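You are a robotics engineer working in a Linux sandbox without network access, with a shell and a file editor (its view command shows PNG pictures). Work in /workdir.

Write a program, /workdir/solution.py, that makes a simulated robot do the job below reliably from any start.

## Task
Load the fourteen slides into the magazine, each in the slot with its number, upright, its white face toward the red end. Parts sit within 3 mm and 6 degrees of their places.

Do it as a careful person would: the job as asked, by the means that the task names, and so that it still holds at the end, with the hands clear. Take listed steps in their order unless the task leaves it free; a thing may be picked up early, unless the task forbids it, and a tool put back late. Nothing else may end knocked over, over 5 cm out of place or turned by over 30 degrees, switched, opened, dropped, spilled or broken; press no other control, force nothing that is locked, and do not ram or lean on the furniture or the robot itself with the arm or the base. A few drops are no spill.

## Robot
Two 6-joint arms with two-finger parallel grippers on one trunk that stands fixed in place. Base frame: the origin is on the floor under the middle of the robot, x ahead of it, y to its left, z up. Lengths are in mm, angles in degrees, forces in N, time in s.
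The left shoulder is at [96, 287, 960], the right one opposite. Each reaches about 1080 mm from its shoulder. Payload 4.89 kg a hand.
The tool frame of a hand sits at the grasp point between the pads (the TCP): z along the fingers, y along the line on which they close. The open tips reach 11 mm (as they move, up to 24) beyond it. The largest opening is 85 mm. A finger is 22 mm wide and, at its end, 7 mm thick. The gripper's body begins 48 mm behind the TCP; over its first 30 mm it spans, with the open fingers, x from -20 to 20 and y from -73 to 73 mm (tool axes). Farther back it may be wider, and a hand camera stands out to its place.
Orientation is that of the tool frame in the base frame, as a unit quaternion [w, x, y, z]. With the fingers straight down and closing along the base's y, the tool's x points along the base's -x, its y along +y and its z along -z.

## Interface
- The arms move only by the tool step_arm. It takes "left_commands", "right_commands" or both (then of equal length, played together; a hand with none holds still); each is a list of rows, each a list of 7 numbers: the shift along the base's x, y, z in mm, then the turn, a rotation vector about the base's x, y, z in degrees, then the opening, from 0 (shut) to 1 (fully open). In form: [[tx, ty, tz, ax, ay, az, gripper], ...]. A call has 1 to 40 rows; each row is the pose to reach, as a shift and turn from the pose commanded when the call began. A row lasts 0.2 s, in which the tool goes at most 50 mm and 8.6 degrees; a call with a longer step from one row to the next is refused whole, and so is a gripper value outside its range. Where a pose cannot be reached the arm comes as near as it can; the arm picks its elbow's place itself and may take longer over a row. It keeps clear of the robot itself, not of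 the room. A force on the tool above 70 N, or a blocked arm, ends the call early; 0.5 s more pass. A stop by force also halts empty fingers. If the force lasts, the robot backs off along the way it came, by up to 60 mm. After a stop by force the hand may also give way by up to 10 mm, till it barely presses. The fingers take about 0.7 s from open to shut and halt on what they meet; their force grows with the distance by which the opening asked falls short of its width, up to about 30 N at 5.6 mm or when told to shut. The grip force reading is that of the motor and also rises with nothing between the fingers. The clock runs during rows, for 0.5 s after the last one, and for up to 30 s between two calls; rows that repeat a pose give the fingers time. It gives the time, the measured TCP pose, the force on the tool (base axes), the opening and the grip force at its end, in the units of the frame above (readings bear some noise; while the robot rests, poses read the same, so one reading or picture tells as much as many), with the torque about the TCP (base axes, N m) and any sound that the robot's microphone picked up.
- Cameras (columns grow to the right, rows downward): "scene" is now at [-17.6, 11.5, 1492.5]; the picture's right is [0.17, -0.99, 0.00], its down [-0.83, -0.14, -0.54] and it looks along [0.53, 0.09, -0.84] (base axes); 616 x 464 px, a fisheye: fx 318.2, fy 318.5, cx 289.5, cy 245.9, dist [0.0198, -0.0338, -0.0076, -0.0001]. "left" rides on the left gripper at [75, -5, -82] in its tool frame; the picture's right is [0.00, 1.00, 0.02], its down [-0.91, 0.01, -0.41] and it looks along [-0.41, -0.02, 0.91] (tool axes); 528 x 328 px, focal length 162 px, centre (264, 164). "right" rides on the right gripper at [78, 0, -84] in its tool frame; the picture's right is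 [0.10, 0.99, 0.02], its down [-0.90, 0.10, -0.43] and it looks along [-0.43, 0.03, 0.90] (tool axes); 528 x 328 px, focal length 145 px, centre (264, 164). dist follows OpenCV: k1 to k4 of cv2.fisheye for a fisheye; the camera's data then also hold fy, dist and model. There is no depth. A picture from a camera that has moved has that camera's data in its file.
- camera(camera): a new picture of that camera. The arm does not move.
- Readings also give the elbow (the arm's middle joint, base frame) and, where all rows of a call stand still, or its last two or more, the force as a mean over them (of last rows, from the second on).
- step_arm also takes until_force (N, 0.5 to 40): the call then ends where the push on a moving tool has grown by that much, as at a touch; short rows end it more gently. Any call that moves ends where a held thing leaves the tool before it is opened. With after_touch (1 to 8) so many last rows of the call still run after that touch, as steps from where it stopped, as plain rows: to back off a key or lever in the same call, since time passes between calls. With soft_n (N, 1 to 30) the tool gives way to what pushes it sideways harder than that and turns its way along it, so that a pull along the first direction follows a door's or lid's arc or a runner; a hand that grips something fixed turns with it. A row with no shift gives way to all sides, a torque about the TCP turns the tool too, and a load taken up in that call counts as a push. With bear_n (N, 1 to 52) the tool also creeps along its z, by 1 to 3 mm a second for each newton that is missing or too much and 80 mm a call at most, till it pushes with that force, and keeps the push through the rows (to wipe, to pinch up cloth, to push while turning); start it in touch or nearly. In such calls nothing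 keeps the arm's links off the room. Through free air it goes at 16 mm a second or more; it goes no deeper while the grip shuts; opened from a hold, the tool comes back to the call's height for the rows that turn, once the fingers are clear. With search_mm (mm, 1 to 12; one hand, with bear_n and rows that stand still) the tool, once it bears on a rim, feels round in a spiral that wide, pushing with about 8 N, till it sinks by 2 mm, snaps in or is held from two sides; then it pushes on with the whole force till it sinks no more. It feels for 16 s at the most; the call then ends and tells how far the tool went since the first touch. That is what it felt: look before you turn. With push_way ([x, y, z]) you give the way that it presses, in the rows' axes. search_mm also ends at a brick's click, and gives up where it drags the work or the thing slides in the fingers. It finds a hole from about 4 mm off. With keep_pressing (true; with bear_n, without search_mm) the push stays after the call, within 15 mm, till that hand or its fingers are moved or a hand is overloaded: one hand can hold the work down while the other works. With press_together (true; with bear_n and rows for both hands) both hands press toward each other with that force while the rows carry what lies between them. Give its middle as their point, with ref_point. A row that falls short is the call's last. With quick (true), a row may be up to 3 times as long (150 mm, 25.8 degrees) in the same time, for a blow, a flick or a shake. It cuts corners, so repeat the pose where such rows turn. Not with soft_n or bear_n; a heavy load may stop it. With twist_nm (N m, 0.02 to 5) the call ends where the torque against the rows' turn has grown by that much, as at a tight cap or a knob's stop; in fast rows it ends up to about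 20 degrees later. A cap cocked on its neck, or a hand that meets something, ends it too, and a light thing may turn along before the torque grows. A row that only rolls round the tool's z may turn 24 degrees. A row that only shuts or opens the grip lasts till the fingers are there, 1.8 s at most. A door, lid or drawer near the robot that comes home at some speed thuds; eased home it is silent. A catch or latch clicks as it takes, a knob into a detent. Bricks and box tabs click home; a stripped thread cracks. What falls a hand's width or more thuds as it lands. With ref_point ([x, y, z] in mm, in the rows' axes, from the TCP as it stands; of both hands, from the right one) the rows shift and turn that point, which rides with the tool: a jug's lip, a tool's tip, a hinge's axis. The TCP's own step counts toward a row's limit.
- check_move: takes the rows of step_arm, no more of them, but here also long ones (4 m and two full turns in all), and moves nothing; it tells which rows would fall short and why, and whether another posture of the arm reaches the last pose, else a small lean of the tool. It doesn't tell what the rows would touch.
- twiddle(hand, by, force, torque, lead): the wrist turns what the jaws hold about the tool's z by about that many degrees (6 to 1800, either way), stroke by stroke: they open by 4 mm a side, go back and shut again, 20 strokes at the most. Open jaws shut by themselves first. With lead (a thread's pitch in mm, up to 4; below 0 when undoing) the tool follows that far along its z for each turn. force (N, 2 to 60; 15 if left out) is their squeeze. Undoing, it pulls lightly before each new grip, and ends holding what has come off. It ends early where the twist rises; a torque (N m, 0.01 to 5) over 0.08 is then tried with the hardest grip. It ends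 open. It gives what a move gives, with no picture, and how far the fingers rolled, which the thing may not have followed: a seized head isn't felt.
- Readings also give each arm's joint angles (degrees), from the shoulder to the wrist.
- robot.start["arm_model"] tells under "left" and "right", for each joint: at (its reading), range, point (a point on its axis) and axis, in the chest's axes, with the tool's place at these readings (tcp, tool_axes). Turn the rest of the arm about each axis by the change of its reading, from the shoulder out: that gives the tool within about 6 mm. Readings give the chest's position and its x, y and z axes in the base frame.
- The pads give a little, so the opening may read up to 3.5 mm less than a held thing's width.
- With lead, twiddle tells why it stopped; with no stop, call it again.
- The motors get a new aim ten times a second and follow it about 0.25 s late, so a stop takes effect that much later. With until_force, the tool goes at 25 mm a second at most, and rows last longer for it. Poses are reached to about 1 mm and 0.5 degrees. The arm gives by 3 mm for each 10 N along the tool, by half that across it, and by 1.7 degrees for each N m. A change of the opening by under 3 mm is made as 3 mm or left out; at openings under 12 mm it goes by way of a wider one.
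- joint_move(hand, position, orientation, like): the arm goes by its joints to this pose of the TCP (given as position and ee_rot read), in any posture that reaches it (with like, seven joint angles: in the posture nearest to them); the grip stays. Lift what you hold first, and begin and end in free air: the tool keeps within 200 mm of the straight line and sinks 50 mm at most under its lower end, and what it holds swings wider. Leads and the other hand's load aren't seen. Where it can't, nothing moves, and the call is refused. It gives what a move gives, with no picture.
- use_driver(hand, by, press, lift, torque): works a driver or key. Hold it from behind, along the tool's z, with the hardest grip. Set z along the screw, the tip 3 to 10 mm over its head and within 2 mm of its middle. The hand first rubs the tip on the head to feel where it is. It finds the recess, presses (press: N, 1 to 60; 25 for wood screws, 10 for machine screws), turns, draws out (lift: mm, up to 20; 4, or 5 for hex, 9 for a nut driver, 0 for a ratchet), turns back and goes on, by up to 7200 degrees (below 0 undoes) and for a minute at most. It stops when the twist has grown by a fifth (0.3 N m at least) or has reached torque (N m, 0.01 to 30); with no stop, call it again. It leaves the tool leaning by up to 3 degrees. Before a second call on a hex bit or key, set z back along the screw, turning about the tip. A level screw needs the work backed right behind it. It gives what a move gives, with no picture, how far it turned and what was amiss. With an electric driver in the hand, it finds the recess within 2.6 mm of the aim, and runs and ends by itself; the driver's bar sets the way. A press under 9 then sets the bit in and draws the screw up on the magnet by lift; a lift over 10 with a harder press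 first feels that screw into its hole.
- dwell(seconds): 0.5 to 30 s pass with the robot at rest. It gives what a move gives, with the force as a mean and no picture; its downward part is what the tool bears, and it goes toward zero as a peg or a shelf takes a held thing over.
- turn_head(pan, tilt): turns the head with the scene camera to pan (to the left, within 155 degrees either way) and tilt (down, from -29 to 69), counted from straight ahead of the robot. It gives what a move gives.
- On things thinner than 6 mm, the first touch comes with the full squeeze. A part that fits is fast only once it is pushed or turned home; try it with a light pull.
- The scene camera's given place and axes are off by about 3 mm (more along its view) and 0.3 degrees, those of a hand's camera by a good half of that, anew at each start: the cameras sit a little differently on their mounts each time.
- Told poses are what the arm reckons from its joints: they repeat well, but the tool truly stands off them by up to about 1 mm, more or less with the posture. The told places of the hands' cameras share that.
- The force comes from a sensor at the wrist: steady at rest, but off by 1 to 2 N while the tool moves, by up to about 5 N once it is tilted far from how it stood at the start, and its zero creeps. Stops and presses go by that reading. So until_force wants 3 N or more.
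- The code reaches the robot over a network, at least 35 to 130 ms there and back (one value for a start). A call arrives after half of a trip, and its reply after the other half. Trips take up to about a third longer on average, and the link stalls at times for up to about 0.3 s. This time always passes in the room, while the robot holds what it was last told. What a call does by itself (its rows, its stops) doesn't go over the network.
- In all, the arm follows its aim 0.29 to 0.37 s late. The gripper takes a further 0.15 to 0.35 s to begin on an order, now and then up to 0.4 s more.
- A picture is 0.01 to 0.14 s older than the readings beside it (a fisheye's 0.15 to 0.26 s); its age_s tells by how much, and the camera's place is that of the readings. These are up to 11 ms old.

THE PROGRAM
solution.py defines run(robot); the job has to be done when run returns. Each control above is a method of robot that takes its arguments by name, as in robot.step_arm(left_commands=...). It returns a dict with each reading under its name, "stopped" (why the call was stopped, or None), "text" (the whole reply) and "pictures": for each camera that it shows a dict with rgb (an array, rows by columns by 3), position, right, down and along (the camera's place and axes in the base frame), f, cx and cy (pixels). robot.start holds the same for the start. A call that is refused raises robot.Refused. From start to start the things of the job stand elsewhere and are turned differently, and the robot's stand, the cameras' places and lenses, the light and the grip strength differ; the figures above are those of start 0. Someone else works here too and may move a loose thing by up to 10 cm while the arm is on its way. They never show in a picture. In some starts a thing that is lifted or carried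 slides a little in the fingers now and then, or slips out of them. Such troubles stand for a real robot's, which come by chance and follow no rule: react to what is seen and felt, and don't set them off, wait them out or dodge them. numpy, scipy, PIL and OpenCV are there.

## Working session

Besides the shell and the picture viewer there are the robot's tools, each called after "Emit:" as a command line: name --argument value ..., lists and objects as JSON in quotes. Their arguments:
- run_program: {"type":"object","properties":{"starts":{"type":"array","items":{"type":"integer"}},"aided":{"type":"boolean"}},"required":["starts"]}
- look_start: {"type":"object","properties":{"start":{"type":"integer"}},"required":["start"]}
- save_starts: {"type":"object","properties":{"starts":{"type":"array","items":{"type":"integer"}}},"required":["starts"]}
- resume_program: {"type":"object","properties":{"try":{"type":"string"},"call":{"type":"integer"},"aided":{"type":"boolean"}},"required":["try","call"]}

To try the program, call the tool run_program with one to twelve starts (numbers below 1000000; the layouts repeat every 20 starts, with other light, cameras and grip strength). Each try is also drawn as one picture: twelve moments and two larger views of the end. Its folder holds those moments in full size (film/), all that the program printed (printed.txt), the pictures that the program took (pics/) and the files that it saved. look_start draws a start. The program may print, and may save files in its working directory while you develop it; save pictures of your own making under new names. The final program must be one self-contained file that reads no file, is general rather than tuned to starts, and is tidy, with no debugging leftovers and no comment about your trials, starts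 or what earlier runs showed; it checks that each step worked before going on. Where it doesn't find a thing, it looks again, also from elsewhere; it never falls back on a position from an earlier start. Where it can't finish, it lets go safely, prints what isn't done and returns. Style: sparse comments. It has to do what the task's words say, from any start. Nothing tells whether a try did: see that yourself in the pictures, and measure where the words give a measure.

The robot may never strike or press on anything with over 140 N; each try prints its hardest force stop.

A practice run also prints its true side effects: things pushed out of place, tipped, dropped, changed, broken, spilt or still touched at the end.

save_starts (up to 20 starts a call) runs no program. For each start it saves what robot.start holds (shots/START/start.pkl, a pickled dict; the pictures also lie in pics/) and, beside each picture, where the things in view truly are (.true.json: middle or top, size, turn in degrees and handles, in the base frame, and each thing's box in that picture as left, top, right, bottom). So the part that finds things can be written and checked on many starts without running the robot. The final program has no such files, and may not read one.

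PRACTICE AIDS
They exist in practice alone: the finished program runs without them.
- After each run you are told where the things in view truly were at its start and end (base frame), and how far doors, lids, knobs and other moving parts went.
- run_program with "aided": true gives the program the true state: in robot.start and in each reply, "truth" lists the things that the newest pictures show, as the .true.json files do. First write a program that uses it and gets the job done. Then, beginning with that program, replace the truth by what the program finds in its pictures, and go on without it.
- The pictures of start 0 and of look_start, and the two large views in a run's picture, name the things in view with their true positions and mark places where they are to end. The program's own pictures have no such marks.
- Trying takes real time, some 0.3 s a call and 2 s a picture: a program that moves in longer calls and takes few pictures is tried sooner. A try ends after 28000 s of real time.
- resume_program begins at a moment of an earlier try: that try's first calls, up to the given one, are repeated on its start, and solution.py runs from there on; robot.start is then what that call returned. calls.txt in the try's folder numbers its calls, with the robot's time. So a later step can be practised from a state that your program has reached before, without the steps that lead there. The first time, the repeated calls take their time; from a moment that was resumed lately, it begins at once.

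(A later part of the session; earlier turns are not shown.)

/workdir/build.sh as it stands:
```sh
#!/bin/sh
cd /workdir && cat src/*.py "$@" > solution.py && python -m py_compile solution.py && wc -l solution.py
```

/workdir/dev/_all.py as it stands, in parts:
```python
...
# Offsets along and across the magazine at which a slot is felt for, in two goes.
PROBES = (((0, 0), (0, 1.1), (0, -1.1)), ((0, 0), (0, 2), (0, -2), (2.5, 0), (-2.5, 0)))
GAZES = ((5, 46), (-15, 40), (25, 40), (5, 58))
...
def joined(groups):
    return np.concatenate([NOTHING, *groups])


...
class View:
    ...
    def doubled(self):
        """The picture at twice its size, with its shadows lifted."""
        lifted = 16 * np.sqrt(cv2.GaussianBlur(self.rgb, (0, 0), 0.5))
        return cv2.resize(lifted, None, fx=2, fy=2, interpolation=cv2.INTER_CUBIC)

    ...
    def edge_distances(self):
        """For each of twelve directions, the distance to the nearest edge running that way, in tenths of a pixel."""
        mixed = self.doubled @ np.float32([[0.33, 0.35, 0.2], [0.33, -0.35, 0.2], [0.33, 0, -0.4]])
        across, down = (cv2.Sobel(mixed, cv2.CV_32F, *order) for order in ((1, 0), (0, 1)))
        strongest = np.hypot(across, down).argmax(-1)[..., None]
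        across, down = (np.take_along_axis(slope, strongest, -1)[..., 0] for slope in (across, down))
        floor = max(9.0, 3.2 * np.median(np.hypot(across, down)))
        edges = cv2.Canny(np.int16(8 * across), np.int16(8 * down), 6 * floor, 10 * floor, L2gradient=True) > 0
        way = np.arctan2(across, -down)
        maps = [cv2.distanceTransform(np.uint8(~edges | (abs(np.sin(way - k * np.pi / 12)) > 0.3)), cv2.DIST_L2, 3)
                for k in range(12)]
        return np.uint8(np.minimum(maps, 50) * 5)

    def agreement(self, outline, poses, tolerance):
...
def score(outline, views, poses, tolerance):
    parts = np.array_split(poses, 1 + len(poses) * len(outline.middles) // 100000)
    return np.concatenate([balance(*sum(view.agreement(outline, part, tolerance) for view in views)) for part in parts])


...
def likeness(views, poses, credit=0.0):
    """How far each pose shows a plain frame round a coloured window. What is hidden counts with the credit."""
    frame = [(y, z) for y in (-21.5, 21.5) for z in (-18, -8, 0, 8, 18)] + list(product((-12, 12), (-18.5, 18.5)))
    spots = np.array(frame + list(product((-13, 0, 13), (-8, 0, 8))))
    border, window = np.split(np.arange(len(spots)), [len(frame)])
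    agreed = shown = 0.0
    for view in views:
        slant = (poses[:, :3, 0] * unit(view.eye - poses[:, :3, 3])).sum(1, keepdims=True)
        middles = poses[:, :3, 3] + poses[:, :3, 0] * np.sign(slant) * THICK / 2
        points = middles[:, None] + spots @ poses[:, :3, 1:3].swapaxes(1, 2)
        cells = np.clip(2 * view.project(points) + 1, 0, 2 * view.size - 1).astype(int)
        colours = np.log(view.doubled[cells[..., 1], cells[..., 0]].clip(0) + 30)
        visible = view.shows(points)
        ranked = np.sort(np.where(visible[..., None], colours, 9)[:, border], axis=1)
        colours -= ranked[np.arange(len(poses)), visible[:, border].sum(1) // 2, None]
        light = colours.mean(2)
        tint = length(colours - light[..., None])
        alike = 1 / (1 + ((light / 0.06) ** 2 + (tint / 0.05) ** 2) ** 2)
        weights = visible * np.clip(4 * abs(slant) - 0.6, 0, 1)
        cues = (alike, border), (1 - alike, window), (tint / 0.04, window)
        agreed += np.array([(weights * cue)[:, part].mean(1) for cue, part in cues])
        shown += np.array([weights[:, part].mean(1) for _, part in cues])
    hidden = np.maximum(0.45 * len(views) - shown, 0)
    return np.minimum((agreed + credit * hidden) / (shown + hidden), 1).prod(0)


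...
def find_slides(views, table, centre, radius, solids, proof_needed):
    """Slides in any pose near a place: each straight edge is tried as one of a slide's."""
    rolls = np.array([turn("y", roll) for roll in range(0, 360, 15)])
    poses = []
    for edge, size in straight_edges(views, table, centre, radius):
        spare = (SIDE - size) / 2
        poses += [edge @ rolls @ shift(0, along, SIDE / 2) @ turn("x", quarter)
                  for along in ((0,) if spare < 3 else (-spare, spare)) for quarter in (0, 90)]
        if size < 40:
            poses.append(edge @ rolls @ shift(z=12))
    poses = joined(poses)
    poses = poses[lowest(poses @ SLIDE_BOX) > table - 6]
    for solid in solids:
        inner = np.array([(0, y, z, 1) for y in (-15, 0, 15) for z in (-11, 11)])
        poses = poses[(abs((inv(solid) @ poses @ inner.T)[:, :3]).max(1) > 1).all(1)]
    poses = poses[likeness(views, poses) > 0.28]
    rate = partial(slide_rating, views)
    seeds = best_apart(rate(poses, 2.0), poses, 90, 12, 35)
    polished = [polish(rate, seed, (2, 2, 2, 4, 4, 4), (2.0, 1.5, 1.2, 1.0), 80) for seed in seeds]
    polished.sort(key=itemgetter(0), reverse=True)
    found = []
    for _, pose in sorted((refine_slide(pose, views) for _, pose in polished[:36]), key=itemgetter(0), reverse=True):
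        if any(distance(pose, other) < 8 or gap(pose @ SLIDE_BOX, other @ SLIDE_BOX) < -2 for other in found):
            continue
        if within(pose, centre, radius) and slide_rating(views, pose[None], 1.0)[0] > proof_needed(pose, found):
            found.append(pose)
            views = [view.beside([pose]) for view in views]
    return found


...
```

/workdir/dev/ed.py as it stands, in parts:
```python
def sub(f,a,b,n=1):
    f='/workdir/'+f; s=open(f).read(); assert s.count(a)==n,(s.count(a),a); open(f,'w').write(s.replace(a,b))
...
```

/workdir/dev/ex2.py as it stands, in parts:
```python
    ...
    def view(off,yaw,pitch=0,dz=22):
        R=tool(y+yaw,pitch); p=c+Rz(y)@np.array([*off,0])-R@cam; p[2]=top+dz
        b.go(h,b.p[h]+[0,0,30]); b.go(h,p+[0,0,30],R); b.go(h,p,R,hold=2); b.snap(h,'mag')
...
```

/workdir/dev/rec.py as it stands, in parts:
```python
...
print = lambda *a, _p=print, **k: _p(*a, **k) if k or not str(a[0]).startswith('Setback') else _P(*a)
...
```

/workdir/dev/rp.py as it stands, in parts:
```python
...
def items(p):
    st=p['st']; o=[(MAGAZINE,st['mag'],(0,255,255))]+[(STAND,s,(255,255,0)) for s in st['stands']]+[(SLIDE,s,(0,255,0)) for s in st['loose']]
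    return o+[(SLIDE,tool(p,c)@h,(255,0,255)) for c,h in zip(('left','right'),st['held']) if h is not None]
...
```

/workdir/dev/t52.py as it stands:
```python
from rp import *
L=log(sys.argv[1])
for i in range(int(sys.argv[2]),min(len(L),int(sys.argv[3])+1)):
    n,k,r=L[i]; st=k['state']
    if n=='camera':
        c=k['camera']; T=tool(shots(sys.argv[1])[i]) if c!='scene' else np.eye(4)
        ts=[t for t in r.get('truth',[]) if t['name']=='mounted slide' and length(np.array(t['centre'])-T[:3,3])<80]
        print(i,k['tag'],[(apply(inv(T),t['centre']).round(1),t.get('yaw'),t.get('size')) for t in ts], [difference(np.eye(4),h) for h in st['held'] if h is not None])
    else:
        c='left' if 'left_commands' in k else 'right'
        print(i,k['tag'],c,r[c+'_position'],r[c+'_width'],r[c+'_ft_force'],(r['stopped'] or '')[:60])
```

Emit:
run_program --starts '[105,108]' --aided true

```text
start 105: the program ran to its end; ended at 717 s after 433 calls; force stops 0; side effects: none; picture: runs/024_start105/film.png
truly, at the start (base frame, mm): slide magazine middle [556.0, 162.0, 760.0], turned 40.0 degrees; mounted slide middle [659.0, 435.0, 778.0], turned 93.0 degrees; mounted slide middle [675.0, 367.0, 778.0], turned 97.0 degrees; mounted slide middle [789.0, 388.0, 803.0], turned -77.0 degrees; mounted slide middle [691.0, 526.0, 791.0], turned 103.0 degrees; mounted slide middle [726.0, 374.0, 791.0], turned 103.0 degrees; mounted slide middle [754.0, 540.0, 803.0], turned 103.0 degrees; mounted slide middle [708.0, 450.0, 791.0], turned -77.0 degrees; mounted slide middle [654.0, 20.0, 778.0], turned 104.0 degrees; mounted slide middle [781.0, -28.0, 803.0], turned -79.0 degrees; mounted slide middle [667.0, -61.0, 778.0], turned 96.0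 degrees; mounted slide middle [702.0, 36.0, 791.0], turned -79.0 degrees; mounted slide middle [718.0, -41.0, 791.0], turned -79.0 degrees; mounted slide middle [766.0, 48.0, 803.0], turned 101.0 degrees; mounted slide middle [733.0, -118.0, 791.0], turned -79.0 degrees; sorting stand middle [708.0, 450.0, 766.0], turned -77.0 degrees
truly, at the end (base frame, mm): slide magazine middle [556.0, 162.0, 760.0], turned 40.0 degrees; mounted slide middle [571.0, 174.0, 780.0], turned -50.0 degrees; mounted slide middle [506.0, 119.0, 780.0], turned -50.0 degrees; mounted slide middle [616.0, 213.0, 780.0], turned -50.0 degrees; mounted slide middle [543.0, 150.0, 780.0], turned -50.0 degrees; mounted slide middle [589.0, 190.0, 780.0], turned -50.0 degrees; mounted slide middle [524.0, 135.0, 780.0], turned -50.0 degrees; mounted slide middle [607.0, 205.0, 780.0], turned -50.0 degrees; mounted slide middle [552.0, 158.0, 780.0], turned -50.0 degrees; mounted slide middle [597.0, 197.0, 780.0], turned -50.0 degrees; mounted slide middle [497.0, 112.0, 780.0], turned -50.0 degrees; mounted slide middle [534.0, 142.0, 780.0], turned -50.0 degrees; mounted slide middle [516.0, 127.0, 780.0], turned -50.0 degrees; mounted slide middle [579.0, 182.0, 780.0], turned -50.0 degrees; mounted slide middle [561.0, 166.0, 780.0], turned -50.0 degrees
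All slides are in their slots.
setbacks 0 round 0 MB 535

start 108: the program ran to its end; ended at 687 s after 432 calls; force stops 0; side effects: none; picture: runs/024_start108/film.png
truly, at the start (base frame, mm): slide magazine middle [703.0, 55.0, 766.0], turned -9.0 degrees; mounted slide middle [941.0, 208.0, 809.0], turned 96.0 degrees; mounted slide middle [830.0, -151.0, 797.0], turned -91.0 degrees; mounted slide middle [812.0, 196.0, 785.0], turned 96.0 degrees; mounted slide middle [749.0, -150.0, 784.0], turned -91.0 degrees; mounted slide middle [753.0, -247.0, 784.0], turned -89.0 degrees; mounted slide middle [828.0, -229.0, 797.0], turned -91.0 degrees; mounted slide middle [926.0, 363.0, 809.0], turned -84.0 degrees; mounted slide middle [893.0, -230.0, 809.0], turned -91.0 degrees; mounted slide middle [789.0, 283.0, 784.0], turned 87.0 degrees; mounted slide middle [862.0, 357.0, 797.0], turned -84.0 degrees; mounted slide middle [827.0, -307.0, 797.0], turned 89.0 degrees; mounted slide middle [877.0, 202.0, 797.0], turned -84.0 degrees; mounted slide middle [895.0, -152.0, 809.0], turned 89.0 degrees; mounted slide middle [869.0, 279.0, 797.0], turned 96.0 degrees; sorting stand middle [828.0, -229.0, 772.0], turned -91.0 degrees
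truly, at the end (base frame, mm): slide magazine middle [703.0, 55.0, 766.0], turned -9.0 degrees; mounted slide middle [721.0, 52.0, 786.0], turned -99.0 degrees; mounted slide middle [638.0, 65.0, 786.0], turned -99.0 degrees; mounted slide middle [780.0, 42.0, 786.0], turned -100.0 degrees; mounted slide middle [685.0, 57.0, 786.0], turned -99.0 degrees; mounted slide middle [744.0, 47.0, 786.0], turned -99.0 degrees; mounted slide middle [661.0, 62.0, 786.0], turned -100.0 degrees; mounted slide middle [768.0, 43.0, 786.0], turned -99.0 degrees; mounted slide middle [697.0, 56.0, 786.0], turned -99.0 degrees; mounted slide middle [756.0, 46.0, 786.0], turned -99.0 degrees; mounted slide middle [626.0, 68.0, 786.0], turned -100.0 degrees; mounted slide middle [674.0, 59.0, 786.0], turned -99.0 degrees; mounted slide middle [649.0, 63.0, 786.0], turned -99.0 degrees; mounted slide middle [732.0, 49.0, 786.0], turned -99.0 degrees; mounted slide middle [709.0, 54.0, 786.0], turned -99.0 degrees
All slides are in their slots.
setbacks 0 round 0 MB 530
```

```bash
cd /workdir/dev; cat rp.py; python3 t52.py 024_start105 136 172; sed -n '/^14[0-9] /,/^175/p' ../runs/024_start105/notes.txt | head -30
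```

```text
from common import *
import functools
@functools.lru_cache(1)
def log(run): return pickle.load(open(glob.glob(f'/workdir/runs/{run}/rec.pkl')[0],'rb'))
@functools.lru_cache(1)
def shots(run):
    out={}; rd=None
    for i,(n,k,r) in enumerate(log(run)):
        if 'left_position' in r: rd=r
        if n=='camera':
            p=dict(r['pictures'][k['camera']]); p.update(tag=k['tag'],cam=k['camera'],truth=r.get('truth') or [],read=rd,call=i,st=k['state']); out[i]=p
    return out
def vw(p): return View(p) if p['cam']=='scene' else mk(p,p['st']['err'][p['cam']=='right'])
def fixt(st): return joined([st['mag']@MAGAZINE_BOXES]+[slot_pose(st['mag'],n)@SLIDE_BOX for n in st['seated']]+[s@STAND_BOXES for s in st['stands']])
def items(p):
    st=p['st']; o=[(MAGAZINE,st['mag'],(0,255,255))]+[(STAND,s,(255,255,0)) for s in st['stands']]+[(SLIDE,s,(0,255,0)) for s in st['loose']]
    return o+[(SLIDE,tool(p,c)@h,(255,0,255)) for c,h in zip(('left','right'),st['held']) if h is not None]
def surveys(run):
    P=[p for p in shots(run).values() if p['tag'].endswith('survey')]; L=log(run)
    for i in range(len(P)-2):
        g=P[i:i+3]
        if g[2]['call']-g[0]['call']<=6 and g[2]['position'][2]-g[2]['st']['table']>240 and all(q['position'][2]-q['st']['table']<240 for q in g[:2]): yield g,L[min(g[2]['call']+1,len(L)-1)][1]['state']
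if __name__=='__main__':
    # rp.py run scale cols overlay calls...
    run,k,cols,ov=sys.argv[1],float(sys.argv[2]),int(sys.argv[3]),int(sys.argv[4]); ims=[]
    for c in sys.argv[5:]:
        p=shots(run)[min(shots(run),key=lambda i:abs(i-int(c)))]; im=draw(vw(p),items(p) if ov else [],k)
        if k>2: h,w=im.shape[:2]; im=im[h//4:h*3//4+h//8,w//4:w*3//4].copy()
        cv2.putText(im,'%d %s'%(p['call'],p['tag'][-28:]),(3,16),0,.55,(255,255,0),1); ims.append(im)
    grid(ims,cols,gamma=.7)
136 pick/approach/sight_slide [(array([ 0.3,  0.3, 53.4]), 103.0, [50.0, 3.0, 50.0]), (array([64.9,  0.4, 41.5]), 103.0, [50.0, 3.0, 50.0])] []
137 pick/feel left [690.8, 526.0, 828.7] 62.1 [0.1, 0.0, 0.6] 
138 pick/close_on/grip/move left [690.8, 526.0, 828.8] 49.9 [0.1, 0.3, 0.7] 
139 pick/move left [690.9, 526.0, 853.6] 49.9 [-0.1, 0.3, -0.3] 
140 pick/sight_hold [(array([ 0. ,  0. , 37.6]), 103.0, [50.0, 3.0, 50.0])] [array([-0.37,  0.  , 36.86,  0.01, -0.11, -0.06])]
141 insert/line_up/travel/cross/move left [541.1, 151.3, 905.7] 49.9 [-0.2, 0.4, 0.0] 
142 insert/line_up/travel/cross/ease/feel left [541.6, 151.4, 881.2] 49.9 [0.2, 0.3, 0.7] 
143 insert/line_up [(array([-1.5, -0.6, 37.2]), -50.0, [50.0, 3.0, 50.0])] [array([-0.52, -0.28, 36.9 ,  0.02, -0.2 , -0.06])]
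144 insert/line_up/sight_hold [(array([-1.5, -0.6, 37.2]), -50.0, [50.0, 3.0, 50.0])] [array([-0.52, -0.28, 36.9 ,  0.02, -0.2 , -0.06])]
145 insert/move left [541.6, 151.5, 881.3] 49.9 [0.1, 0.0, 0.4] 
146 insert/feel left [541.7, 151.2, 828.4] 49.9 [-0.3, 0.0, 1.0] 
147 insert [(array([-37.4,  -0.9,  48.2]), -50.0, [50.0, 3.0, 50.0]), (array([47.8, -1.8, 48.7]), -50.0, [50.0, 3.0, 50.0]), (array([-1.1, -0.8, 37.4]), -50.0, [50.0, 3.0, 50.0])] [array([-0.68, -0.35, 36.9 , -0.24, -0.28, -0.35])]
148 insert/grip/move left [541.7, 151.2, 828.3] 62.1 [0.1, 0.4, 0.9] 
149 inspect/read_slot/travel/cross/move left [541.1, 156.5, 865.4] 62.1 [0.2, -0.3, -0.1] 
150 inspect/read_slot/travel/cross/ease/feel left [541.1, 156.5, 832.5] 62.1 [0.2, 0.1, 0.6] 
151 inspect/read_slot [(array([-34. ,  -5.9,  52.6]), -50.0, [50.0, 3.0, 50.0]), (array([51.1, -6. , 52.4]), -50.0, [50.0, 3.0, 50.0]), (array([ 2.8, -6.2, 52.5]), -50.0, [50.0, 3.0, 50.0])] []
152 examine/approach/travel/cross/move left [726.5, 378.6, 865.7] 62.1 [-0.1, 0.1, 0.1] 
153 examine/approach/sight_slide [(array([ 1.9, -4.3, 74.7]), 103.0, [50.0, 3.0, 50.0])] []
154 examine/approach/ease/feel left [726.5, 378.1, 843.7] 62.1 [0.2, 0.5, 0.8] 
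155 examine/approach/sight_slide [(array([-62.9,  -5.7,  40.8]), -77.0, [50.0, 3.0, 50.0]), (array([ 1.6, -3.8, 52.7]), 103.0, [50.0, 3.0, 50.0])] []
156 examine/approach/travel/cross/move left [721.8, 368.6, 866.2] 62.1 [-0.3, 0.5, 0.4] 
157 examine/approach/sight_slide [(array([ 3.5, -5.4, 75.2]), 103.0, [50.0, 3.0, 50.0])] []
158 examine/approach/ease/feel left [721.6, 368.7, 844.4] 62.1 [0.1, 0.2, 0.7] 
159 examine/approach/sight_slide [(array([ 3.9, -5.4, 53.4]), 103.0, [50.0, 3.0, 50.0])] []
160 pick/approach/travel/cross/move left [725.1, 373.2, 865.4] 62.1 [0.4, 0.0, 0.3] 
161 pick/approach/sight_slide [(array([-1. ,  0.1, 74.4]), 103.0, [50.0, 3.0, 50.0])] []
162 pick/approach/ease/feel left [725.1, 374.5, 844.3] 62.1 [0.0, 0.2, 0.6] 
163 pick/approach/sight_slide [(array([-65.3,  -1.6,  41.3]), -77.0, [50.0, 3.0, 50.0]), (array([-0.7, -1. , 53.3]), 103.0, [50.0, 3.0, 50.0])] []
164 pick/feel left [725.2, 374.4, 828.3] 62.1 [0.0, 0.2, 1.1] 
165 pick/close_on/grip/move left [725.2, 374.4, 828.3] 49.9 [-0.6, 0.1, 0.9] 
166 pick/move left [725.0, 374.3, 852.8] 49.9 [0.1, 0.6, -0.4] 
167 pick/sight_hold [(array([-0. , -0.2, 36.8]), 103.0, [50.0, 3.0, 50.0])] [array([  -0.05,    0.  ,   36.51,    0.22,   -0.34, -179.93])]
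168 insert/line_up/travel/cross/move left [588.3, 190.7, 905.4] 49.9 [-0.2, 0.8, -0.1] 
169 insert/line_up/travel/cross/ease/feel left [588.3, 190.3, 880.8] 49.9 [-0.1, 0.3, 0.5] 
170 insert/line_up [(array([ 0.4,  0.5, 36.8]), -50.0, [50.0, 3.0, 50.0])] [array([ -0.27,   0.41,  36.39,   0.09,  -0.57, 179.97])]
171 insert/line_up/sight_hold [(array([ 0.4,  0.5, 36.8]), -50.0, [50.0, 3.0, 50.0])] [array([ -0.27,   0.41,  36.39,   0.09,  -0.57, 179.97])]
172 insert/move left [588.0, 190.5, 880.6] 49.9 [-0.3, 0.4, 0.4] 
140 find_hold 0.73 d[-0.1 -0.3  0.   0.  -0.1  0. ] n=1 
140 read_band 6 0.92 0.88 
143 fit mag 0.95 [-0.4 -0.1 -0. ] 
144 find_hold 0.72 d[-0.2 -0.1 -0.  -0.3 -0.1 -0.3] n=1 
144 read_band 6 0.93 0.87 
147 fit mag 0.89 [-0.1 -0.2  0. ] 
151 fit mag 0.95 [ 0.3  0.1 -0.1] 
151 read_band 6 0.97 0.94 
151 load DONE 4 t=287 
153 slide_rating sight 0.73 
155 slide_rating sight 0.81 
157 slide_rating sight 0.70 
157 read_band 11 0.95 0.90 
159 slide_rating sight 0.70 
159 read_band 11 0.97 0.89 
159 plan_pick left [  0.    0.   36.5   0.    0.  180. ] 62.0 slide [725. 374.  48.] n[1.  0.2 0. ] z[ 0.  0. -1.] 
161 slide_rating sight 0.71 
163 slide_rating sight 0.78 
167 find_hold 0.55 d[-0.2  0.4 -0.1  0.6  0.2 -0.1] n=1 
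170 fit mag 0.92 [0.5 0.2 0.1] 
171 find_hold 0.62 d[-0.  -0.6  1.2  0.3 -0.3  0.8] n=1 
174 fit mag 0.89 [ 0.1  0.4 -0.1] 
178 fit mag 0.93 [-0.2 -0.5  0. ] 
178 read_band 11 0.97 0.83 
178 load DONE 5 t=336 
180 slide_rating sight 0.82 
182 slide_rating sight 0.83 
184 slide_rating sight 0.76 
184 read_band 4 0.97 0.90 
186 slide_rating sight 0.79 
```

```bash
cd /workdir; sed -n 140,156p runs/023_start105/calls.txt; cat > solution.py <<'E'
import numpy as np
from scipy.spatial.transform import Rotation
def run(robot):
    s=robot.start
    print(s['left_position'], s['left_ee_rot'], s['left_ft_force'], s['left_ft_torque'], s.get('stopped'))
    r=robot.camera(camera='left')
    w,x,y,z=s['left_ee_rot']; print(Rotation.from_quat([x,y,z,w]).as_matrix().round(3))
    for t in r['truth']:
        if t['name']!='sorting stand' and np.linalg.norm(np.subtract(t['centre'],s['left_position']))<110: print({k:v for k,v in t.items() if k!='box'})
E
```

```text
140 285.6 s step_arm
141 287.4 s step_arm
142 287.7 s camera
143 294.4 s step_arm
144 296.6 s step_arm
145 296.9 s camera
146 297.3 s camera
147 299.8 s step_arm
148 303.0 s step_arm
149 304.6 s step_arm
150 306.2 s step_arm
151 307.8 s step_arm
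152 309.4 s step_arm
153 315.0 s step_arm
154 319.4 s step_arm
155 319.7 s camera
156 322.7 s step_arm
```

Emit:
resume_program --try "023_start105" --call 148 --aided true

```text
start 105: the program ran to its end; ended at 303 s after 1 calls; force stops 0; side effects: slide is still touched; picture: runs/025_start105/film.png
truly, at the start (base frame, mm): slide magazine middle [556.0, 162.0, 760.0], turned 40.0 degrees; mounted slide middle [659.0, 435.0, 778.0], turned 93.0 degrees; mounted slide middle [675.0, 367.0, 778.0], turned 97.0 degrees; mounted slide middle [789.0, 388.0, 803.0], turned -77.0 degrees; mounted slide middle [691.0, 526.0, 791.0], turned 103.0 degrees; mounted slide middle [726.0, 374.0, 791.0], turned 103.0 degrees; mounted slide middle [754.0, 540.0, 803.0], turned 103.0 degrees; mounted slide middle [708.0, 450.0, 791.0], turned -77.0 degrees; mounted slide middle [654.0, 20.0, 778.0], turned 104.0 degrees; mounted slide middle [781.0, -28.0, 803.0], turned -79.0 degrees; mounted slide middle [667.0, -61.0, 778.0], turned 96.0 degrees; mounted slide middle [702.0, 36.0, 791.0], turned -79.0 degrees; mounted slide middle [718.0, -41.0, 791.0], turned -79.0 degrees; mounted slide middle [766.0, 48.0, 803.0], turned 101.0 degrees; mounted slide middle [733.0, -118.0, 791.0], turned -79.0 degrees; sorting stand middle [708.0, 450.0, 766.0], turned -77.0 degrees
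truly, at the end (base frame, mm): slide magazine middle [556.0, 162.0, 760.0], turned 40.0 degrees; mounted slide middle [570.0, 174.0, 780.0], turned -50.0 degrees; mounted slide middle [506.0, 120.0, 780.0], turned -49.0 degrees; mounted slide middle [789.0, 388.0, 803.0], turned -77.0 degrees; mounted slide middle [691.0, 526.0, 791.0], turned 103.0 degrees; mounted slide middle [589.0, 190.0, 798.0], turned -49.0 degrees; mounted slide middle [607.0, 205.0, 780.0], turned -50.0 degrees; mounted slide middle [654.0, 20.0, 778.0], turned 104.0 degrees; mounted slide middle [781.0, -28.0, 803.0], turned -79.0 degrees; mounted slide middle [667.0, -61.0, 778.0], turned 96.0 degrees; mounted slide middle [702.0, 36.0, 791.0], turned -79.0 degrees; mounted slide middle [718.0, -41.0, 791.0], turned -79.0 degrees; mounted slide middle [766.0, 48.0, 803.0], turned 101.0 degrees; mounted slide middle [733.0, -118.0, 791.0], turned -79.0 degrees; sorting stand middle [718.0, -41.0, 766.0], turned -79.0 degrees; sorting stand middle [708.0, 450.0, 766.0], turned -77.0 degrees
[588.9, 190.2, 835.1] [0.001, 0.938, 0.345, 0.001] [0.1, 1.0, 0.1] [-0.16, 0.01, 0.0] stopped in row 11 (left hand): the force on the tool changed by as much as was asked; the commanded pose now lies on the row's line, as far along as the tool got
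[[ 0.762  0.648  0.003]
 [ 0.648 -0.762 -0.001]
 [ 0.001  0.003 -1.   ]]
{'name': 'slide magazine', 'centre': [556.0, 162.0, 760.0], 'size': [194.0, 88.0, 33.0], 'yaw': 40.0, 'tilt': 0, 'foot_top_z': [744.0, 777.0]}
{'name': 'mounted slide', 'centre': [570.0, 174.0, 780.0], 'size': [50.0, 3.0, 50.0], 'yaw': -50.0, 'tilt': 0, 'foot_top_z': [755.0, 805.0]}
{'name': 'mounted slide', 'centre': [590.0, 190.0, 798.0], 'size': [50.0, 3.0, 50.0], 'yaw': -49.0, 'tilt': 1, 'foot_top_z': [773.0, 823.0]}
{'name': 'mounted slide', 'centre': [607.0, 205.0, 780.0], 'size': [50.0, 3.0, 50.0], 'yaw': -50.0, 'tilt': 0, 'foot_top_z': [755.0, 805.0]}
```

```bash
cd /workdir; cat > solution.py <<'E'
import numpy as np
def run(robot):
    s=robot.start; p0=np.array(s['left_position']); print(p0)
    ax=np.array([.766,.643,0]); ay=np.array([-.643,.766,0]); g=42/85
    cur=p0.copy()
    def go(p,step=10,**k):
        nonlocal cur
        n=int(np.ceil(np.linalg.norm(p-cur)/step))+0
        rows=[[*((p-cur)*t),0,0,0,g] for t in np.linspace(0,1,max(n,1)+1)[1:]]
        r=robot.step_arm(left_commands=rows+([] if k else rows[-1:]),**k)
        cur=np.array(r['left_position']) if r['stopped'] else p.copy()
        return r
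    for a,b in [(0,0),(0,1.1),(0,-1.1),(-.5,0),(-1,0),(-1,1.1),(-1,2),(-1,-1.1),(-2,0.5),(-3,0.5),(-4,0.5),(1,0.5),(0,0.5),(0,2)]:
        q=p0+a*ax+b*ay
        go(np.r_[cur[:2],843]); go(np.r_[q[:2],843])
        r=go(np.r_[q[:2],826],5,until_force=5.)
        d=np.array(r['left_position'])-p0
        print(a,b,'->',round(d@ax,1),round(d@ay,1),r['left_position'][2],r['left_ft_force'],bool(r['stopped']))
E
```

```text
(no output)
```

Emit:
resume_program --try "023_start105" --call 147 --aided true

```text
start 105: the program ran to its end; ended at 358 s after 42 calls; force stops 0; side effects: slide is still touched; picture: runs/026_start105/film.png
truly, at the start (base frame, mm): slide magazine middle [556.0, 162.0, 760.0], turned 40.0 degrees; mounted slide middle [659.0, 435.0, 778.0], turned 93.0 degrees; mounted slide middle [675.0, 367.0, 778.0], turned 97.0 degrees; mounted slide middle [789.0, 388.0, 803.0], turned -77.0 degrees; mounted slide middle [691.0, 526.0, 791.0], turned 103.0 degrees; mounted slide middle [726.0, 374.0, 791.0], turned 103.0 degrees; mounted slide middle [754.0, 540.0, 803.0], turned 103.0 degrees; mounted slide middle [708.0, 450.0, 791.0], turned -77.0 degrees; mounted slide middle [654.0, 20.0, 778.0], turned 104.0 degrees; mounted slide middle [781.0, -28.0, 803.0], turned -79.0 degrees; mounted slide middle [667.0, -61.0, 778.0], turned 96.0 degrees; mounted slide middle [702.0, 36.0, 791.0], turned -79.0 degrees; mounted slide middle [718.0, -41.0, 791.0], turned -79.0 degrees; mounted slide middle [766.0, 48.0, 803.0], turned 101.0 degrees; mounted slide middle [733.0, -118.0, 791.0], turned -79.0 degrees; sorting stand middle [708.0, 450.0, 766.0], turned -77.0 degrees
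truly, at the end (base frame, mm): slide magazine middle [556.0, 162.0, 760.0], turned 40.0 degrees; mounted slide middle [570.0, 175.0, 780.0], turned -50.0 degrees; mounted slide middle [506.0, 120.0, 780.0], turned -49.0 degrees; mounted slide middle [789.0, 388.0, 803.0], turned -77.0 degrees; mounted slide middle [691.0, 526.0, 791.0], turned 103.0 degrees; mounted slide middle [588.0, 192.0, 798.0], turned -49.0 degrees; mounted slide middle [754.0, 540.0, 803.0], turned 103.0 degrees; mounted slide middle [606.0, 205.0, 780.0], turned -50.0 degrees; mounted slide middle [654.0, 20.0, 778.0], turned 104.0 degrees; mounted slide middle [781.0, -28.0, 803.0], turned -79.0 degrees; mounted slide middle [667.0, -61.0, 778.0], turned 96.0 degrees; mounted slide middle [702.0, 36.0, 791.0], turned -79.0 degrees; mounted slide middle [718.0, -41.0, 791.0], turned -79.0 degrees; mounted slide middle [766.0, 48.0, 803.0], turned 101.0 degrees; mounted slide middle [733.0, -118.0, 791.0], turned -79.0 degrees; sorting stand middle [718.0, -41.0, 766.0], turned -79.0 degrees
[588.  190.3 881.2]
0 0 -> -0.1 -0.3 825.8 [-2.4, -0.3, 1.0] False
0 1.1 -> 0.4 0.8 826.1 [0.5, -0.4, 0.7] False
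0 -1.1 -> 0.5 -0.6 834.3 [0.0, 0.8, -0.7] True
-0.5 0 -> -0.0 -0.5 826.0 [0.5, 0.8, 1.2] False
-1 0 -> -0.7 -0.5 826.1 [0.8, 1.1, 0.9] False
-1 1.1 -> -0.8 0.5 825.9 [0.8, 0.4, 0.7] False
-1 2 -> -1.1 0.5 826.3 [1.0, -0.7, 0.7] False
-1 -1.1 -> -1.1 -1.9 835.1 [0.2, 0.6, 1.2] True
-2 0.5 -> -1.6 0.7 826.3 [2.0, 2.3, 1.4] False
-3 0.5 -> -2.4 1.0 826.9 [2.5, 1.0, 1.8] False
-4 0.5 -> -3.6 0.9 826.5 [2.5, 1.5, 1.3] False
1 0.5 -> 1.1 1.0 839.0 [0.6, 0.9, 1.3] True
0 0.5 -> -0.7 0.1 836.6 [-0.2, 0.4, 0.4] True
0 2 -> 0.0 2.3 835.6 [-0.3, 0.5, 1.7] True
```

```bash
cd /workdir; cat > solution.py <<'E'
import numpy as np
def run(robot):
    s=robot.start; p0=np.array([588.,190.3,0])
    ax=np.array([.766,.643,0]); ay=np.array([-.643,.766,0])
    d=np.array(s['left_position'])-p0
    print(round(d@ax,1),round(d@ay,1),s['left_position'],s['left_ee_rot'],s['left_ft_force'],s['stopped'])
    r=robot.camera(camera='left')
    for t in r['truth']:
        if t['name']!='sorting stand' and np.linalg.norm(np.subtract(t['centre'],s['left_position']))<45: print({k:v for k,v in t.items() if k!='box'})
E
cd dev; cat > t60.py <<'E'
import glob,re,collections
c=collections.Counter()
for f in sorted(glob.glob('/workdir/runs/02[0-4]*/notes.txt')+glob.glob('/workdir/runs/01[89]*/notes.txt')):
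    n=0; o=[]
    for l in open(f):
        if 'STOP insert/feel' in l: n+=1
        if 'load DONE' in l or 'Setback' in l: o.append(n); c[n]+=1; n=0
    print(f.split('/')[3],''.join(map(str,o)))
print(c)
E
python3 t60.py
```

```text
019_start23 00000000000000000000000000000000
019_start42 000000000000000
019_start60 0000000000000000000
020_start28 0000000000000000000000
020_start45 03
020_start46 00000000000000
020_start49 00000000000000000
021_start43 0000000000000000
021_start45 0008000000000000000
021_start61 00000000000000000000000
021_start64 0000000000001000003
021_start67 000000000000000
022_start61 00000000000000000000000
022_start62 00000000000000000
022_start64 0000000000000000000
022_start66 000000000000000000
022_start80 00000000000000000
023_start100 000000000000000
023_start101 20200000000000
023_start102 00000000000000
023_start103 20000000000000
023_start104 00000000000000
023_start105 000
023_start106 00030000000000
023_start107 00000000000000
023_start108 
023_start109 00100000000000
024_start105 00000000000000
024_start108 00000000000000
Counter({0: 442, 3: 3, 2: 3, 1: 2, 8: 1})
```

Emit:
resume_program --try "023_start105" --call 150 --aided true

```text
start 105: the program ran to its end; ended at 306 s after 1 calls; force stops 0; side effects: slide is still touched; picture: runs/027_start105/film.png
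truly, at the start (base frame, mm): slide magazine middle [556.0, 162.0, 760.0], turned 40.0 degrees; mounted slide middle [659.0, 435.0, 778.0], turned 93.0 degrees; mounted slide middle [675.0, 367.0, 778.0], turned 97.0 degrees; mounted slide middle [789.0, 388.0, 803.0], turned -77.0 degrees; mounted slide middle [691.0, 526.0, 791.0], turned 103.0 degrees; mounted slide middle [726.0, 374.0, 791.0], turned 103.0 degrees; mounted slide middle [754.0, 540.0, 803.0], turned 103.0 degrees; mounted slide middle [708.0, 450.0, 791.0], turned -77.0 degrees; mounted slide middle [654.0, 20.0, 778.0], turned 104.0 degrees; mounted slide middle [781.0, -28.0, 803.0], turned -79.0 degrees; mounted slide middle [667.0, -61.0, 778.0], turned 96.0 degrees; mounted slide middle [702.0, 36.0, 791.0], turned -79.0 degrees; mounted slide middle [718.0, -41.0, 791.0], turned -79.0 degrees; mounted slide middle [766.0, 48.0, 803.0], turned 101.0 degrees; mounted slide middle [733.0, -118.0, 791.0], turned -79.0 degrees; sorting stand middle [708.0, 450.0, 766.0], turned -77.0 degrees
truly, at the end (base frame, mm): slide magazine middle [556.0, 162.0, 760.0], turned 40.0 degrees; mounted slide middle [570.0, 174.0, 780.0], turned -50.0 degrees; mounted slide middle [506.0, 120.0, 780.0], turned -49.0 degrees; mounted slide middle [789.0, 388.0, 803.0], turned -77.0 degrees; mounted slide middle [691.0, 526.0, 791.0], turned 103.0 degrees; mounted slide middle [588.0, 191.0, 798.0], turned -50.0 degrees; mounted slide middle [754.0, 540.0, 803.0], turned 103.0 degrees; mounted slide middle [607.0, 205.0, 780.0], turned -50.0 degrees; mounted slide middle [654.0, 20.0, 778.0], turned 104.0 degrees; mounted slide middle [781.0, -28.0, 803.0], turned -79.0 degrees; mounted slide middle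 [667.0, -61.0, 778.0], turned 96.0 degrees; mounted slide middle [702.0, 36.0, 791.0], turned -79.0 degrees; mounted slide middle [718.0, -41.0, 791.0], turned -79.0 degrees; mounted slide middle [766.0, 48.0, 803.0], turned 101.0 degrees; mounted slide middle [733.0, -118.0, 791.0], turned -79.0 degrees; sorting stand middle [718.0, -41.0, 766.0], turned -79.0 degrees
0.6 1.5 [587.5, 191.9, 835.4] [-0.001, 0.94, 0.341, -0.003] [0.0, 0.2, 1.5] stopped in row 3 (left hand): the force on the tool changed by as much as was asked; the commanded pose now lies on the row's line, as far along as the tool got
{'name': 'mounted slide', 'centre': [588.0, 191.0, 798.0], 'size': [50.0, 3.0, 50.0], 'yaw': -50.0, 'tilt': 2, 'foot_top_z': [773.0, 823.0]}
```

```bash
cd /workdir; cp -r src old/src024; cd dev; cat ed.py; python3 - <<'E'
from ed import *
sub(B,'''        maps = [cv2.distanceTransform(np.uint8(~edges | (abs(np.sin(way - k * np.pi / 12)) > 0.3)), cv2.DIST_L2, 3)
                for k in range(12)]
        return np.uint8(np.minimum(maps, 50) * 5)
''','''        maps = (cv2.distanceTransform(np.uint8(~edges | (abs(np.sin(way - k * np.pi / 12)) > 0.3)), cv2.DIST_L2, 3)
                for k in range(12))
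        return np.array([np.uint8(np.minimum(distances, 50) * 5) for distances in maps])
''')
sub(B,'// 100000)','// 30000)')
sub(B,'''        return cv2.resize(lifted, None, fx=2, fy=2, interpolation=cv2.INTER_CUBIC)''','''        return np.float16(cv2.resize(lifted, None, fx=2, fy=2, interpolation=cv2.INTER_CUBIC))''')
sub(B,'''np.log(view.doubled[cells[..., 1], cells[..., 0]].clip(0) + 30)''','''np.log(np.float32(view.doubled[cells[..., 1], cells[..., 0]]).clip(0) + 30)''')
sub(A,'''PROBES = (((0, 0), (0, 1.1), (0, -1.1)), ((0, 0), (0, 2), (0, -2), (2.5, 0), (-2.5, 0)))''','''PROBES = (((0, 0), (0, 0.7), (0, -0.7), (0, 1.3), (0, -1.3)), ((0, 0), (0, 2), (0, -2), (2.5, 0), (-2.5, 0)))''')
E
python3 t61.py 024_start108 80 100 | grep -v ' 0.0s'
```

```text
def sub(f,a,b,n=1):
    f='/workdir/'+f; s=open(f).read(); assert s.count(a)==n,(s.count(a),a); open(f,'w').write(s.replace(a,b))
def between(f,a,b,new):
    f='/workdir/'+f; s=open(f).read(); assert s.count(a)==1,(s.count(a),a); i=s.index(a); j=s.index(b,i+1) if b else len(s); open(f,'w').write(s[:i]+new+s[j:])
A,B,C,D,E='src/a_geom.py','src/b_vision.py','src/c_arm.py','src/d_plan.py','src/e_job.py'
27 prepare/calibrate_camera 0 113 1.8s
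41 prepare/calibrate_camera 0 113 1.9s
47 survey 48 322 6.1s
54 survey 95 343 6.0s
56 examine/approach/sight_slide 111 147 0.2s
58 examine/approach/sight_slide 127 164 0.3s
60 examine/approach/sight_slide 143 182 0.3s
62 examine/approach/sight_slide 159 199 0.4s
64 pick/approach/sight_slide 175 216 0.3s
66 pick/approach/sight_slide 191 234 0.3s
70 pick/sight_hold 191 278 0.5s
74 insert/line_up/sight_hold 191 278 0.4s
end 81
```

```bash
cd /workdir/dev; python3 - <<'E'
from ed import *
sub(B,'''    poses = poses[likeness(views, poses) > 0.28]
''','''    poses = joined(part[likeness(views, part) > 0.28] for part in np.array_split(poses, 1 + len(poses) // 2000))
''')
E
python3 t61.py 024_start108 440 200 | grep -v ' 0.0s' | awk '{print $2, $4}' | sort -k2 -n | awk '{m[$1]=$2} END{for(k in m) print k, m[k]}'
```

```text
pick/sight_hold 278
pick/approach/sight_slide 234
insert/line_up/sight_hold 278
slides in
```

```bash
cd /workdir; ./build.sh; python3 -m pyflakes solution.py 2>&1 | head; awk 'length>120' solution.py | wc -l; grep -n 'truth\|open(\|pickle' solution.py; grep -n '#' solution.py; md5sum solution.py; cp solution.py old/final1.py
```

```text
1596 solution.py
python3.13: No module named pyflakes
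0
27:# Ways to look at a place: swing round it, distance before it, height over it.
29:# Offsets along and across the magazine at which a slot is felt for, in two goes.
43:# ---------------------------------------------------------------- geometry
176:# Two walls and a shelf, by their lowest and highest corners.
186:# ---------------------------------------------------------------- outlines
238:# ---------------------------------------------------------------- pictures
367:# ---------------------------------------------------------------- fitting
450:# ---------------------------------------------------------------- finding
656:# ---------------------------------------------------------------- reading
658:# The digits 0 to 9 as bitmaps of 16 by 20 cells of half a millimetre.
730:# ---------------------------------------------------------------- arms
871:# ---------------------------------------------------------------- planning
1178:# ---------------------------------------------------------------- the job
dbcdb9533df07fc8f7616615c754637d  solution.py
```

Emit:
run_program --starts '[10,11,12,13,14]' --aided false

```text
start 10: the program ran to its end; ended at 932 s after 529 calls; force stops 0; side effects: none; picture: runs/028_start10/film.png
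truly, at the start (base frame, mm): slide magazine middle [656.0, 16.0, 753.0], turned 33.0 degrees; mounted slide middle [767.0, 368.0, 784.0], turned -131.0 degrees; mounted slide middle [716.0, 309.0, 784.0], turned 49.0 degrees; mounted slide middle [664.0, 250.0, 784.0], turned 49.0 degrees; mounted slide middle [713.0, 208.0, 796.0], turned 48.0 degrees; mounted slide middle [565.0, -148.0, 772.0], turned 90.0 degrees; mounted slide middle [816.0, 325.0, 796.0], turned 49.0 degrees; mounted slide middle [686.0, 335.0, 771.0], turned 57.0 degrees; mounted slide middle [631.0, -226.0, 784.0], turned 90.0 degrees; mounted slide middle [551.0, -222.0, 771.0], turned 95.0 degrees; mounted slide middle [696.0, -225.0, 796.0], turned -90.0 degrees; mounted slide middle [630.0, -148.0, 784.0], turned 90.0 degrees; mounted slide middle [631.0, -304.0, 784.0], turned 90.0 degrees; mounted slide middle [695.0, -147.0, 796.0], turned 90.0 degrees; mounted slide middle [616.0, 293.0, 772.0], turned 49.0 degrees; sorting stand middle [631.0, -226.0, 759.0], turned -90.0 degrees
truly, at the end (base frame, mm): slide magazine middle [656.0, 16.0, 753.0], turned 33.0 degrees; mounted slide middle [671.0, 26.0, 773.0], turned -57.0 degrees; mounted slide middle [601.0, -20.0, 773.0], turned -57.0 degrees; mounted slide middle [721.0, 59.0, 773.0], turned -57.0 degrees; mounted slide middle [642.0, 6.0, 773.0], turned -57.0 degrees; mounted slide middle [691.0, 39.0, 773.0], turned -57.0 degrees; mounted slide middle [621.0, -7.0, 773.0], turned -57.0 degrees; mounted slide middle [712.0, 52.0, 773.0], turned -57.0 degrees; mounted slide middle [651.0, 13.0, 773.0], turned -57.0 degrees; mounted slide middle [701.0, 46.0, 773.0], turned -57.0 degrees; mounted slide middle [591.0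, -27.0, 773.0], turned -57.0 degrees; mounted slide middle [631.0, 0.0, 773.0], turned -57.0 degrees; mounted slide middle [611.0, -14.0, 773.0], turned -57.0 degrees; mounted slide middle [682.0, 32.0, 773.0], turned -57.0 degrees; mounted slide middle [661.0, 19.0, 773.0], turned -57.0 degrees
Setback: the slide slipped out of the left hand
All slides are in their slots.

start 11: the program ran to its end; ended at 782 s after 449 calls; force stops 0; side effects: none; picture: runs/028_start11/film.png
truly, at the start (base frame, mm): slide magazine middle [685.0, 136.0, 760.0], turned 137.0 degrees; mounted slide middle [744.0, -164.0, 791.0], turned 99.0 degrees; mounted slide middle [600.0, 382.0, 778.0], turned -76.0 degrees; mounted slide middle [797.0, -78.0, 803.0], turned 99.0 degrees; mounted slide middle [672.0, 338.0, 791.0], turned 110.0 degrees; mounted slide middle [732.0, -87.0, 791.0], turned 99.0 degrees; mounted slide middle [756.0, -241.0, 791.0], turned -81.0 degrees; mounted slide middle [603.0, 302.0, 778.0], turned -62.0 degrees; mounted slide middle [618.0, 484.0, 791.0], turned 110.0 degrees; mounted slide middle [733.0, 360.0, 803.0], turned 110.0 degrees; mounted slide middle [645.0, 411.0, 791.0], turned 110.0 degrees; mounted slide middle [808.0, -155.0, 803.0], turned -81.0 degrees; mounted slide middle [656.0, -108.0, 778.0], turned -72.0 degrees; mounted slide middle [693.0, -180.0, 778.0], turned 105.0 degrees; mounted slide middle [679.0, 507.0, 803.0], turned 110.0 degrees; sorting stand middle [645.0, 411.0, 766.0], turned -70.0 degrees
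truly, at the end (base frame, mm): slide magazine middle [685.0, 136.0, 760.0], turned 137.0 degrees; mounted slide middle [671.0, 148.0, 780.0], turned 47.0 degrees; mounted slide middle [733.0, 90.0, 780.0], turned 47.0 degrees; mounted slide middle [628.0, 189.0, 780.0], turned 47.0 degrees; mounted slide middle [698.0, 123.0, 780.0], turned 48.0 degrees; mounted slide middle [655.0, 164.0, 780.0], turned 47.0 degrees; mounted slide middle [716.0, 107.0, 780.0], turned 48.0 degrees; mounted slide middle [636.0, 180.0, 780.0], turned 47.0 degrees; mounted slide middle [690.0, 132.0, 780.0], turned 47.0 degrees; mounted slide middle [645.0, 172.0, 780.0], turned 47.0 degrees; mounted slide middle [707.0, 116.0, 780.0], turned 47.0 degrees; mounted slide middle [724.0, 99.0, 780.0], turned 47.0 degrees; mounted slide middle [663.0, 155.0, 780.0], turned 47.0 degrees; mounted slide middle [680.0, 139.0, 780.0], turned 47.0 degrees
All slides are in their slots.

start 12: the program ran to its end; ended at 871 s after 486 calls; force stops 0; side effects: none; picture: runs/028_start12/film.png
truly, at the start (base frame, mm): slide magazine middle [703.0, 173.0, 765.0], turned -157.0 degrees; mounted slide middle [707.0, -125.0, 784.0], turned 84.0 degrees; mounted slide middle [882.0, 366.0, 808.0], turned -74.0 degrees; mounted slide middle [838.0, 516.0, 808.0], turned -74.0 degrees; mounted slide middle [798.0, 423.0, 796.0], turned 106.0 degrees; mounted slide middle [743.0, 326.0, 783.0], turned 112.0 degrees; mounted slide middle [836.0, -137.0, 808.0], turned -96.0 degrees; mounted slide middle [772.0, -131.0, 796.0], turned 84.0 degrees; mounted slide middle [779.0, -53.0, 796.0], turned 84.0 degrees; mounted slide middle [776.0, 498.0, 796.0], turned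 -73.0 degrees; mounted slide middle [819.0, 348.0, 796.0], turned 107.0 degrees; mounted slide middle [729.0, -61.0, 783.0], turned -112.0 degrees; mounted slide middle [764.0, -208.0, 796.0], turned 84.0 degrees; mounted slide middle [735.0, 405.0, 784.0], turned 107.0 degrees; mounted slide middle [844.0, -59.0, 808.0], turned -96.0 degrees; sorting stand middle [772.0, -131.0, 771.0], turned -96.0 degrees
truly, at the end (base frame, mm): slide magazine middle [703.0, 172.0, 765.0], turned -158.0 degrees; mounted slide middle [686.0, 166.0, 785.0], turned 113.0 degrees; mounted slide middle [764.0, 198.0, 785.0], turned 112.0 degrees; mounted slide middle [631.0, 142.0, 785.0], turned 112.0 degrees; mounted slide middle [720.0, 179.0, 785.0], turned 112.0 degrees; mounted slide middle [664.0, 156.0, 785.0], turned 112.0 degrees; mounted slide middle [742.0, 189.0, 785.0], turned 113.0 degrees; mounted slide middle [642.0, 147.0, 785.0], turned 113.0 degrees; mounted slide middle [708.0, 175.0, 785.0], turned 112.0 degrees; mounted slide middle [653.0, 151.0, 785.0], turned 112.0 degrees; mounted slide middle [775.0, 202.0, 785.0], turned 112.0 degrees; mounted slide middle [731.0, 184.0, 785.0], turned 112.0 degrees; mounted slide middle [752.0, 193.0, 785.0], turned 112.0 degrees; mounted slide middle [676.0, 161.0, 785.0], turned 112.0 degrees; mounted slide middle [697.0, 171.0, 785.0], turned 112.0 degrees
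All slides are in their slots.

start 13: the program ran to its end; ended at 653 s after 423 calls; force stops 0; side effects: none; picture: runs/028_start13/film.png
truly, at the start (base frame, mm): slide magazine middle [587.0, 152.0, 759.0], turned 2.0 degrees; mounted slide middle [690.0, 466.0, 802.0], turned 97.0 degrees; mounted slide middle [568.0, 290.0, 777.0], turned 102.0 degrees; mounted slide middle [644.0, 303.0, 790.0], turned -83.0 degrees; mounted slide middle [698.0, -179.0, 790.0], turned -76.0 degrees; mounted slide middle [709.0, 311.0, 802.0], turned -83.0 degrees; mounted slide middle [592.0, 355.0, 777.0], turned 110.0 degrees; mounted slide middle [625.0, -95.0, 777.0], turned 98.0 degrees; mounted slide middle [635.0, 381.0, 790.0], turned -83.0 degrees; mounted slide middle [678.0, -103.0, 790.0], turned -76.0 degrees; mounted slide middle [625.0, 458.0, 790.0], turned -83.0 degrees; mounted slide middle [741.0, -87.0, 802.0], turned -76.0 degrees; mounted slide middle [596.0, -44.0, 778.0], turned 104.0 degrees; mounted slide middle [722.0, -12.0, 802.0], turned 104.0 degrees; mounted slide middle [659.0, -28.0, 790.0], turned -76.0 degrees; sorting stand middle [678.0, -103.0, 765.0], turned -76.0 degrees
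truly, at the end (base frame, mm): slide magazine middle [587.0, 152.0, 759.0], turned 2.0 degrees; mounted slide middle [605.0, 153.0, 779.0], turned -88.0 degrees; mounted slide middle [521.0, 149.0, 779.0], turned -88.0 degrees; mounted slide middle [665.0, 155.0, 779.0], turned -88.0 degrees; mounted slide middle [569.0, 151.0, 779.0], turned -88.0 degrees; mounted slide middle [629.0, 153.0, 779.0], turned -88.0 degrees; mounted slide middle [545.0, 151.0, 779.0], turned -88.0 degrees; mounted slide middle [653.0, 154.0, 779.0], turned -88.0 degrees; mounted slide middle [581.0, 152.0, 779.0], turned -88.0 degrees; mounted slide middle [641.0, 154.0, 779.0], turned -88.0 degrees; mounted slide middle [509.0, 150.0, 779.0], turned -88.0 degrees; mounted slide middle [557.0, 151.0, 779.0], turned -88.0 degrees; mounted slide middle [533.0, 151.0, 779.0], turned -88.0 degrees; mounted slide middle [617.0, 153.0, 779.0], turned -88.0 degrees; mounted slide middle [593.0, 153.0, 779.0], turned -88.0 degrees
All slides are in their slots.

start 14: the program ran to its end; ended at 670 s after 426 calls; force stops 0; side effects: none; picture: runs/028_start14/film.png
truly, at the start (base frame, mm): slide magazine middle [604.0, 101.0, 760.0], turned 56.0 degrees; mounted slide middle [810.0, 451.0, 802.0], turned -118.0 degrees; mounted slide middle [641.0, 435.0, 777.0], turned 64.0 degrees; mounted slide middle [758.0, -165.0, 802.0], turned 81.0 degrees; mounted slide middle [657.0, -56.0, 777.0], turned -92.0 degrees; mounted slide middle [772.0, -88.0, 802.0], turned -99.0 degrees; mounted slide middle [753.0, 482.0, 790.0], turned -118.0 degrees; mounted slide middle [680.0, 344.0, 790.0], turned 62.0 degrees; mounted slide middle [681.0, -231.0, 790.0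], turned 80.0 degrees; mounted slide middle [642.0, 362.0, 777.0], turned -127.0 degrees; mounted slide middle [694.0, -154.0, 790.0], turned -100.0 degrees; mounted slide middle [716.0, 413.0, 790.0], turned 61.0 degrees; mounted slide middle [707.0, -77.0, 790.0], turned -100.0 degrees; mounted slide middle [613.0, -139.0, 777.0], turned 81.0 degrees; mounted slide middle [737.0, 314.0, 802.0], turned 61.0 degrees; sorting stand middle [694.0, -154.0, 765.0], turned -100.0 degrees
truly, at the end (base frame, mm): slide magazine middle [604.0, 101.0, 760.0], turned 56.0 degrees; mounted slide middle [614.0, 116.0, 780.0], turned -34.0 degrees; mounted slide middle [567.0, 47.0, 780.0], turned -34.0 degrees; mounted slide middle [649.0, 165.0, 780.0], turned -34.0 degrees; mounted slide middle [595.0, 86.0, 780.0], turned -34.0 degrees; mounted slide middle [628.0, 135.0, 780.0], turned -34.0 degrees; mounted slide middle [581.0, 66.0, 780.0], turned -34.0 degrees; mounted slide middle [641.0, 156.0, 780.0], turned -34.0 degrees; mounted slide middle [600.0, 96.0, 780.0], turned -34.0 degrees; mounted slide middle [634.0, 146.0, 780.0], turned -34.0 degrees; mounted slide middle [560.0, 37.0, 780.0], turned -34.0 degrees; mounted slide middle [587.0, 77.0, 780.0], turned -34.0 degrees; mounted slide middle [574.0, 57.0, 780.0], turned -34.0 degrees; mounted slide middle [621.0, 126.0, 780.0], turned -34.0 degrees; mounted slide middle [608.0, 107.0, 780.0], turned -34.0 degrees
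All slides are in their slots.
```

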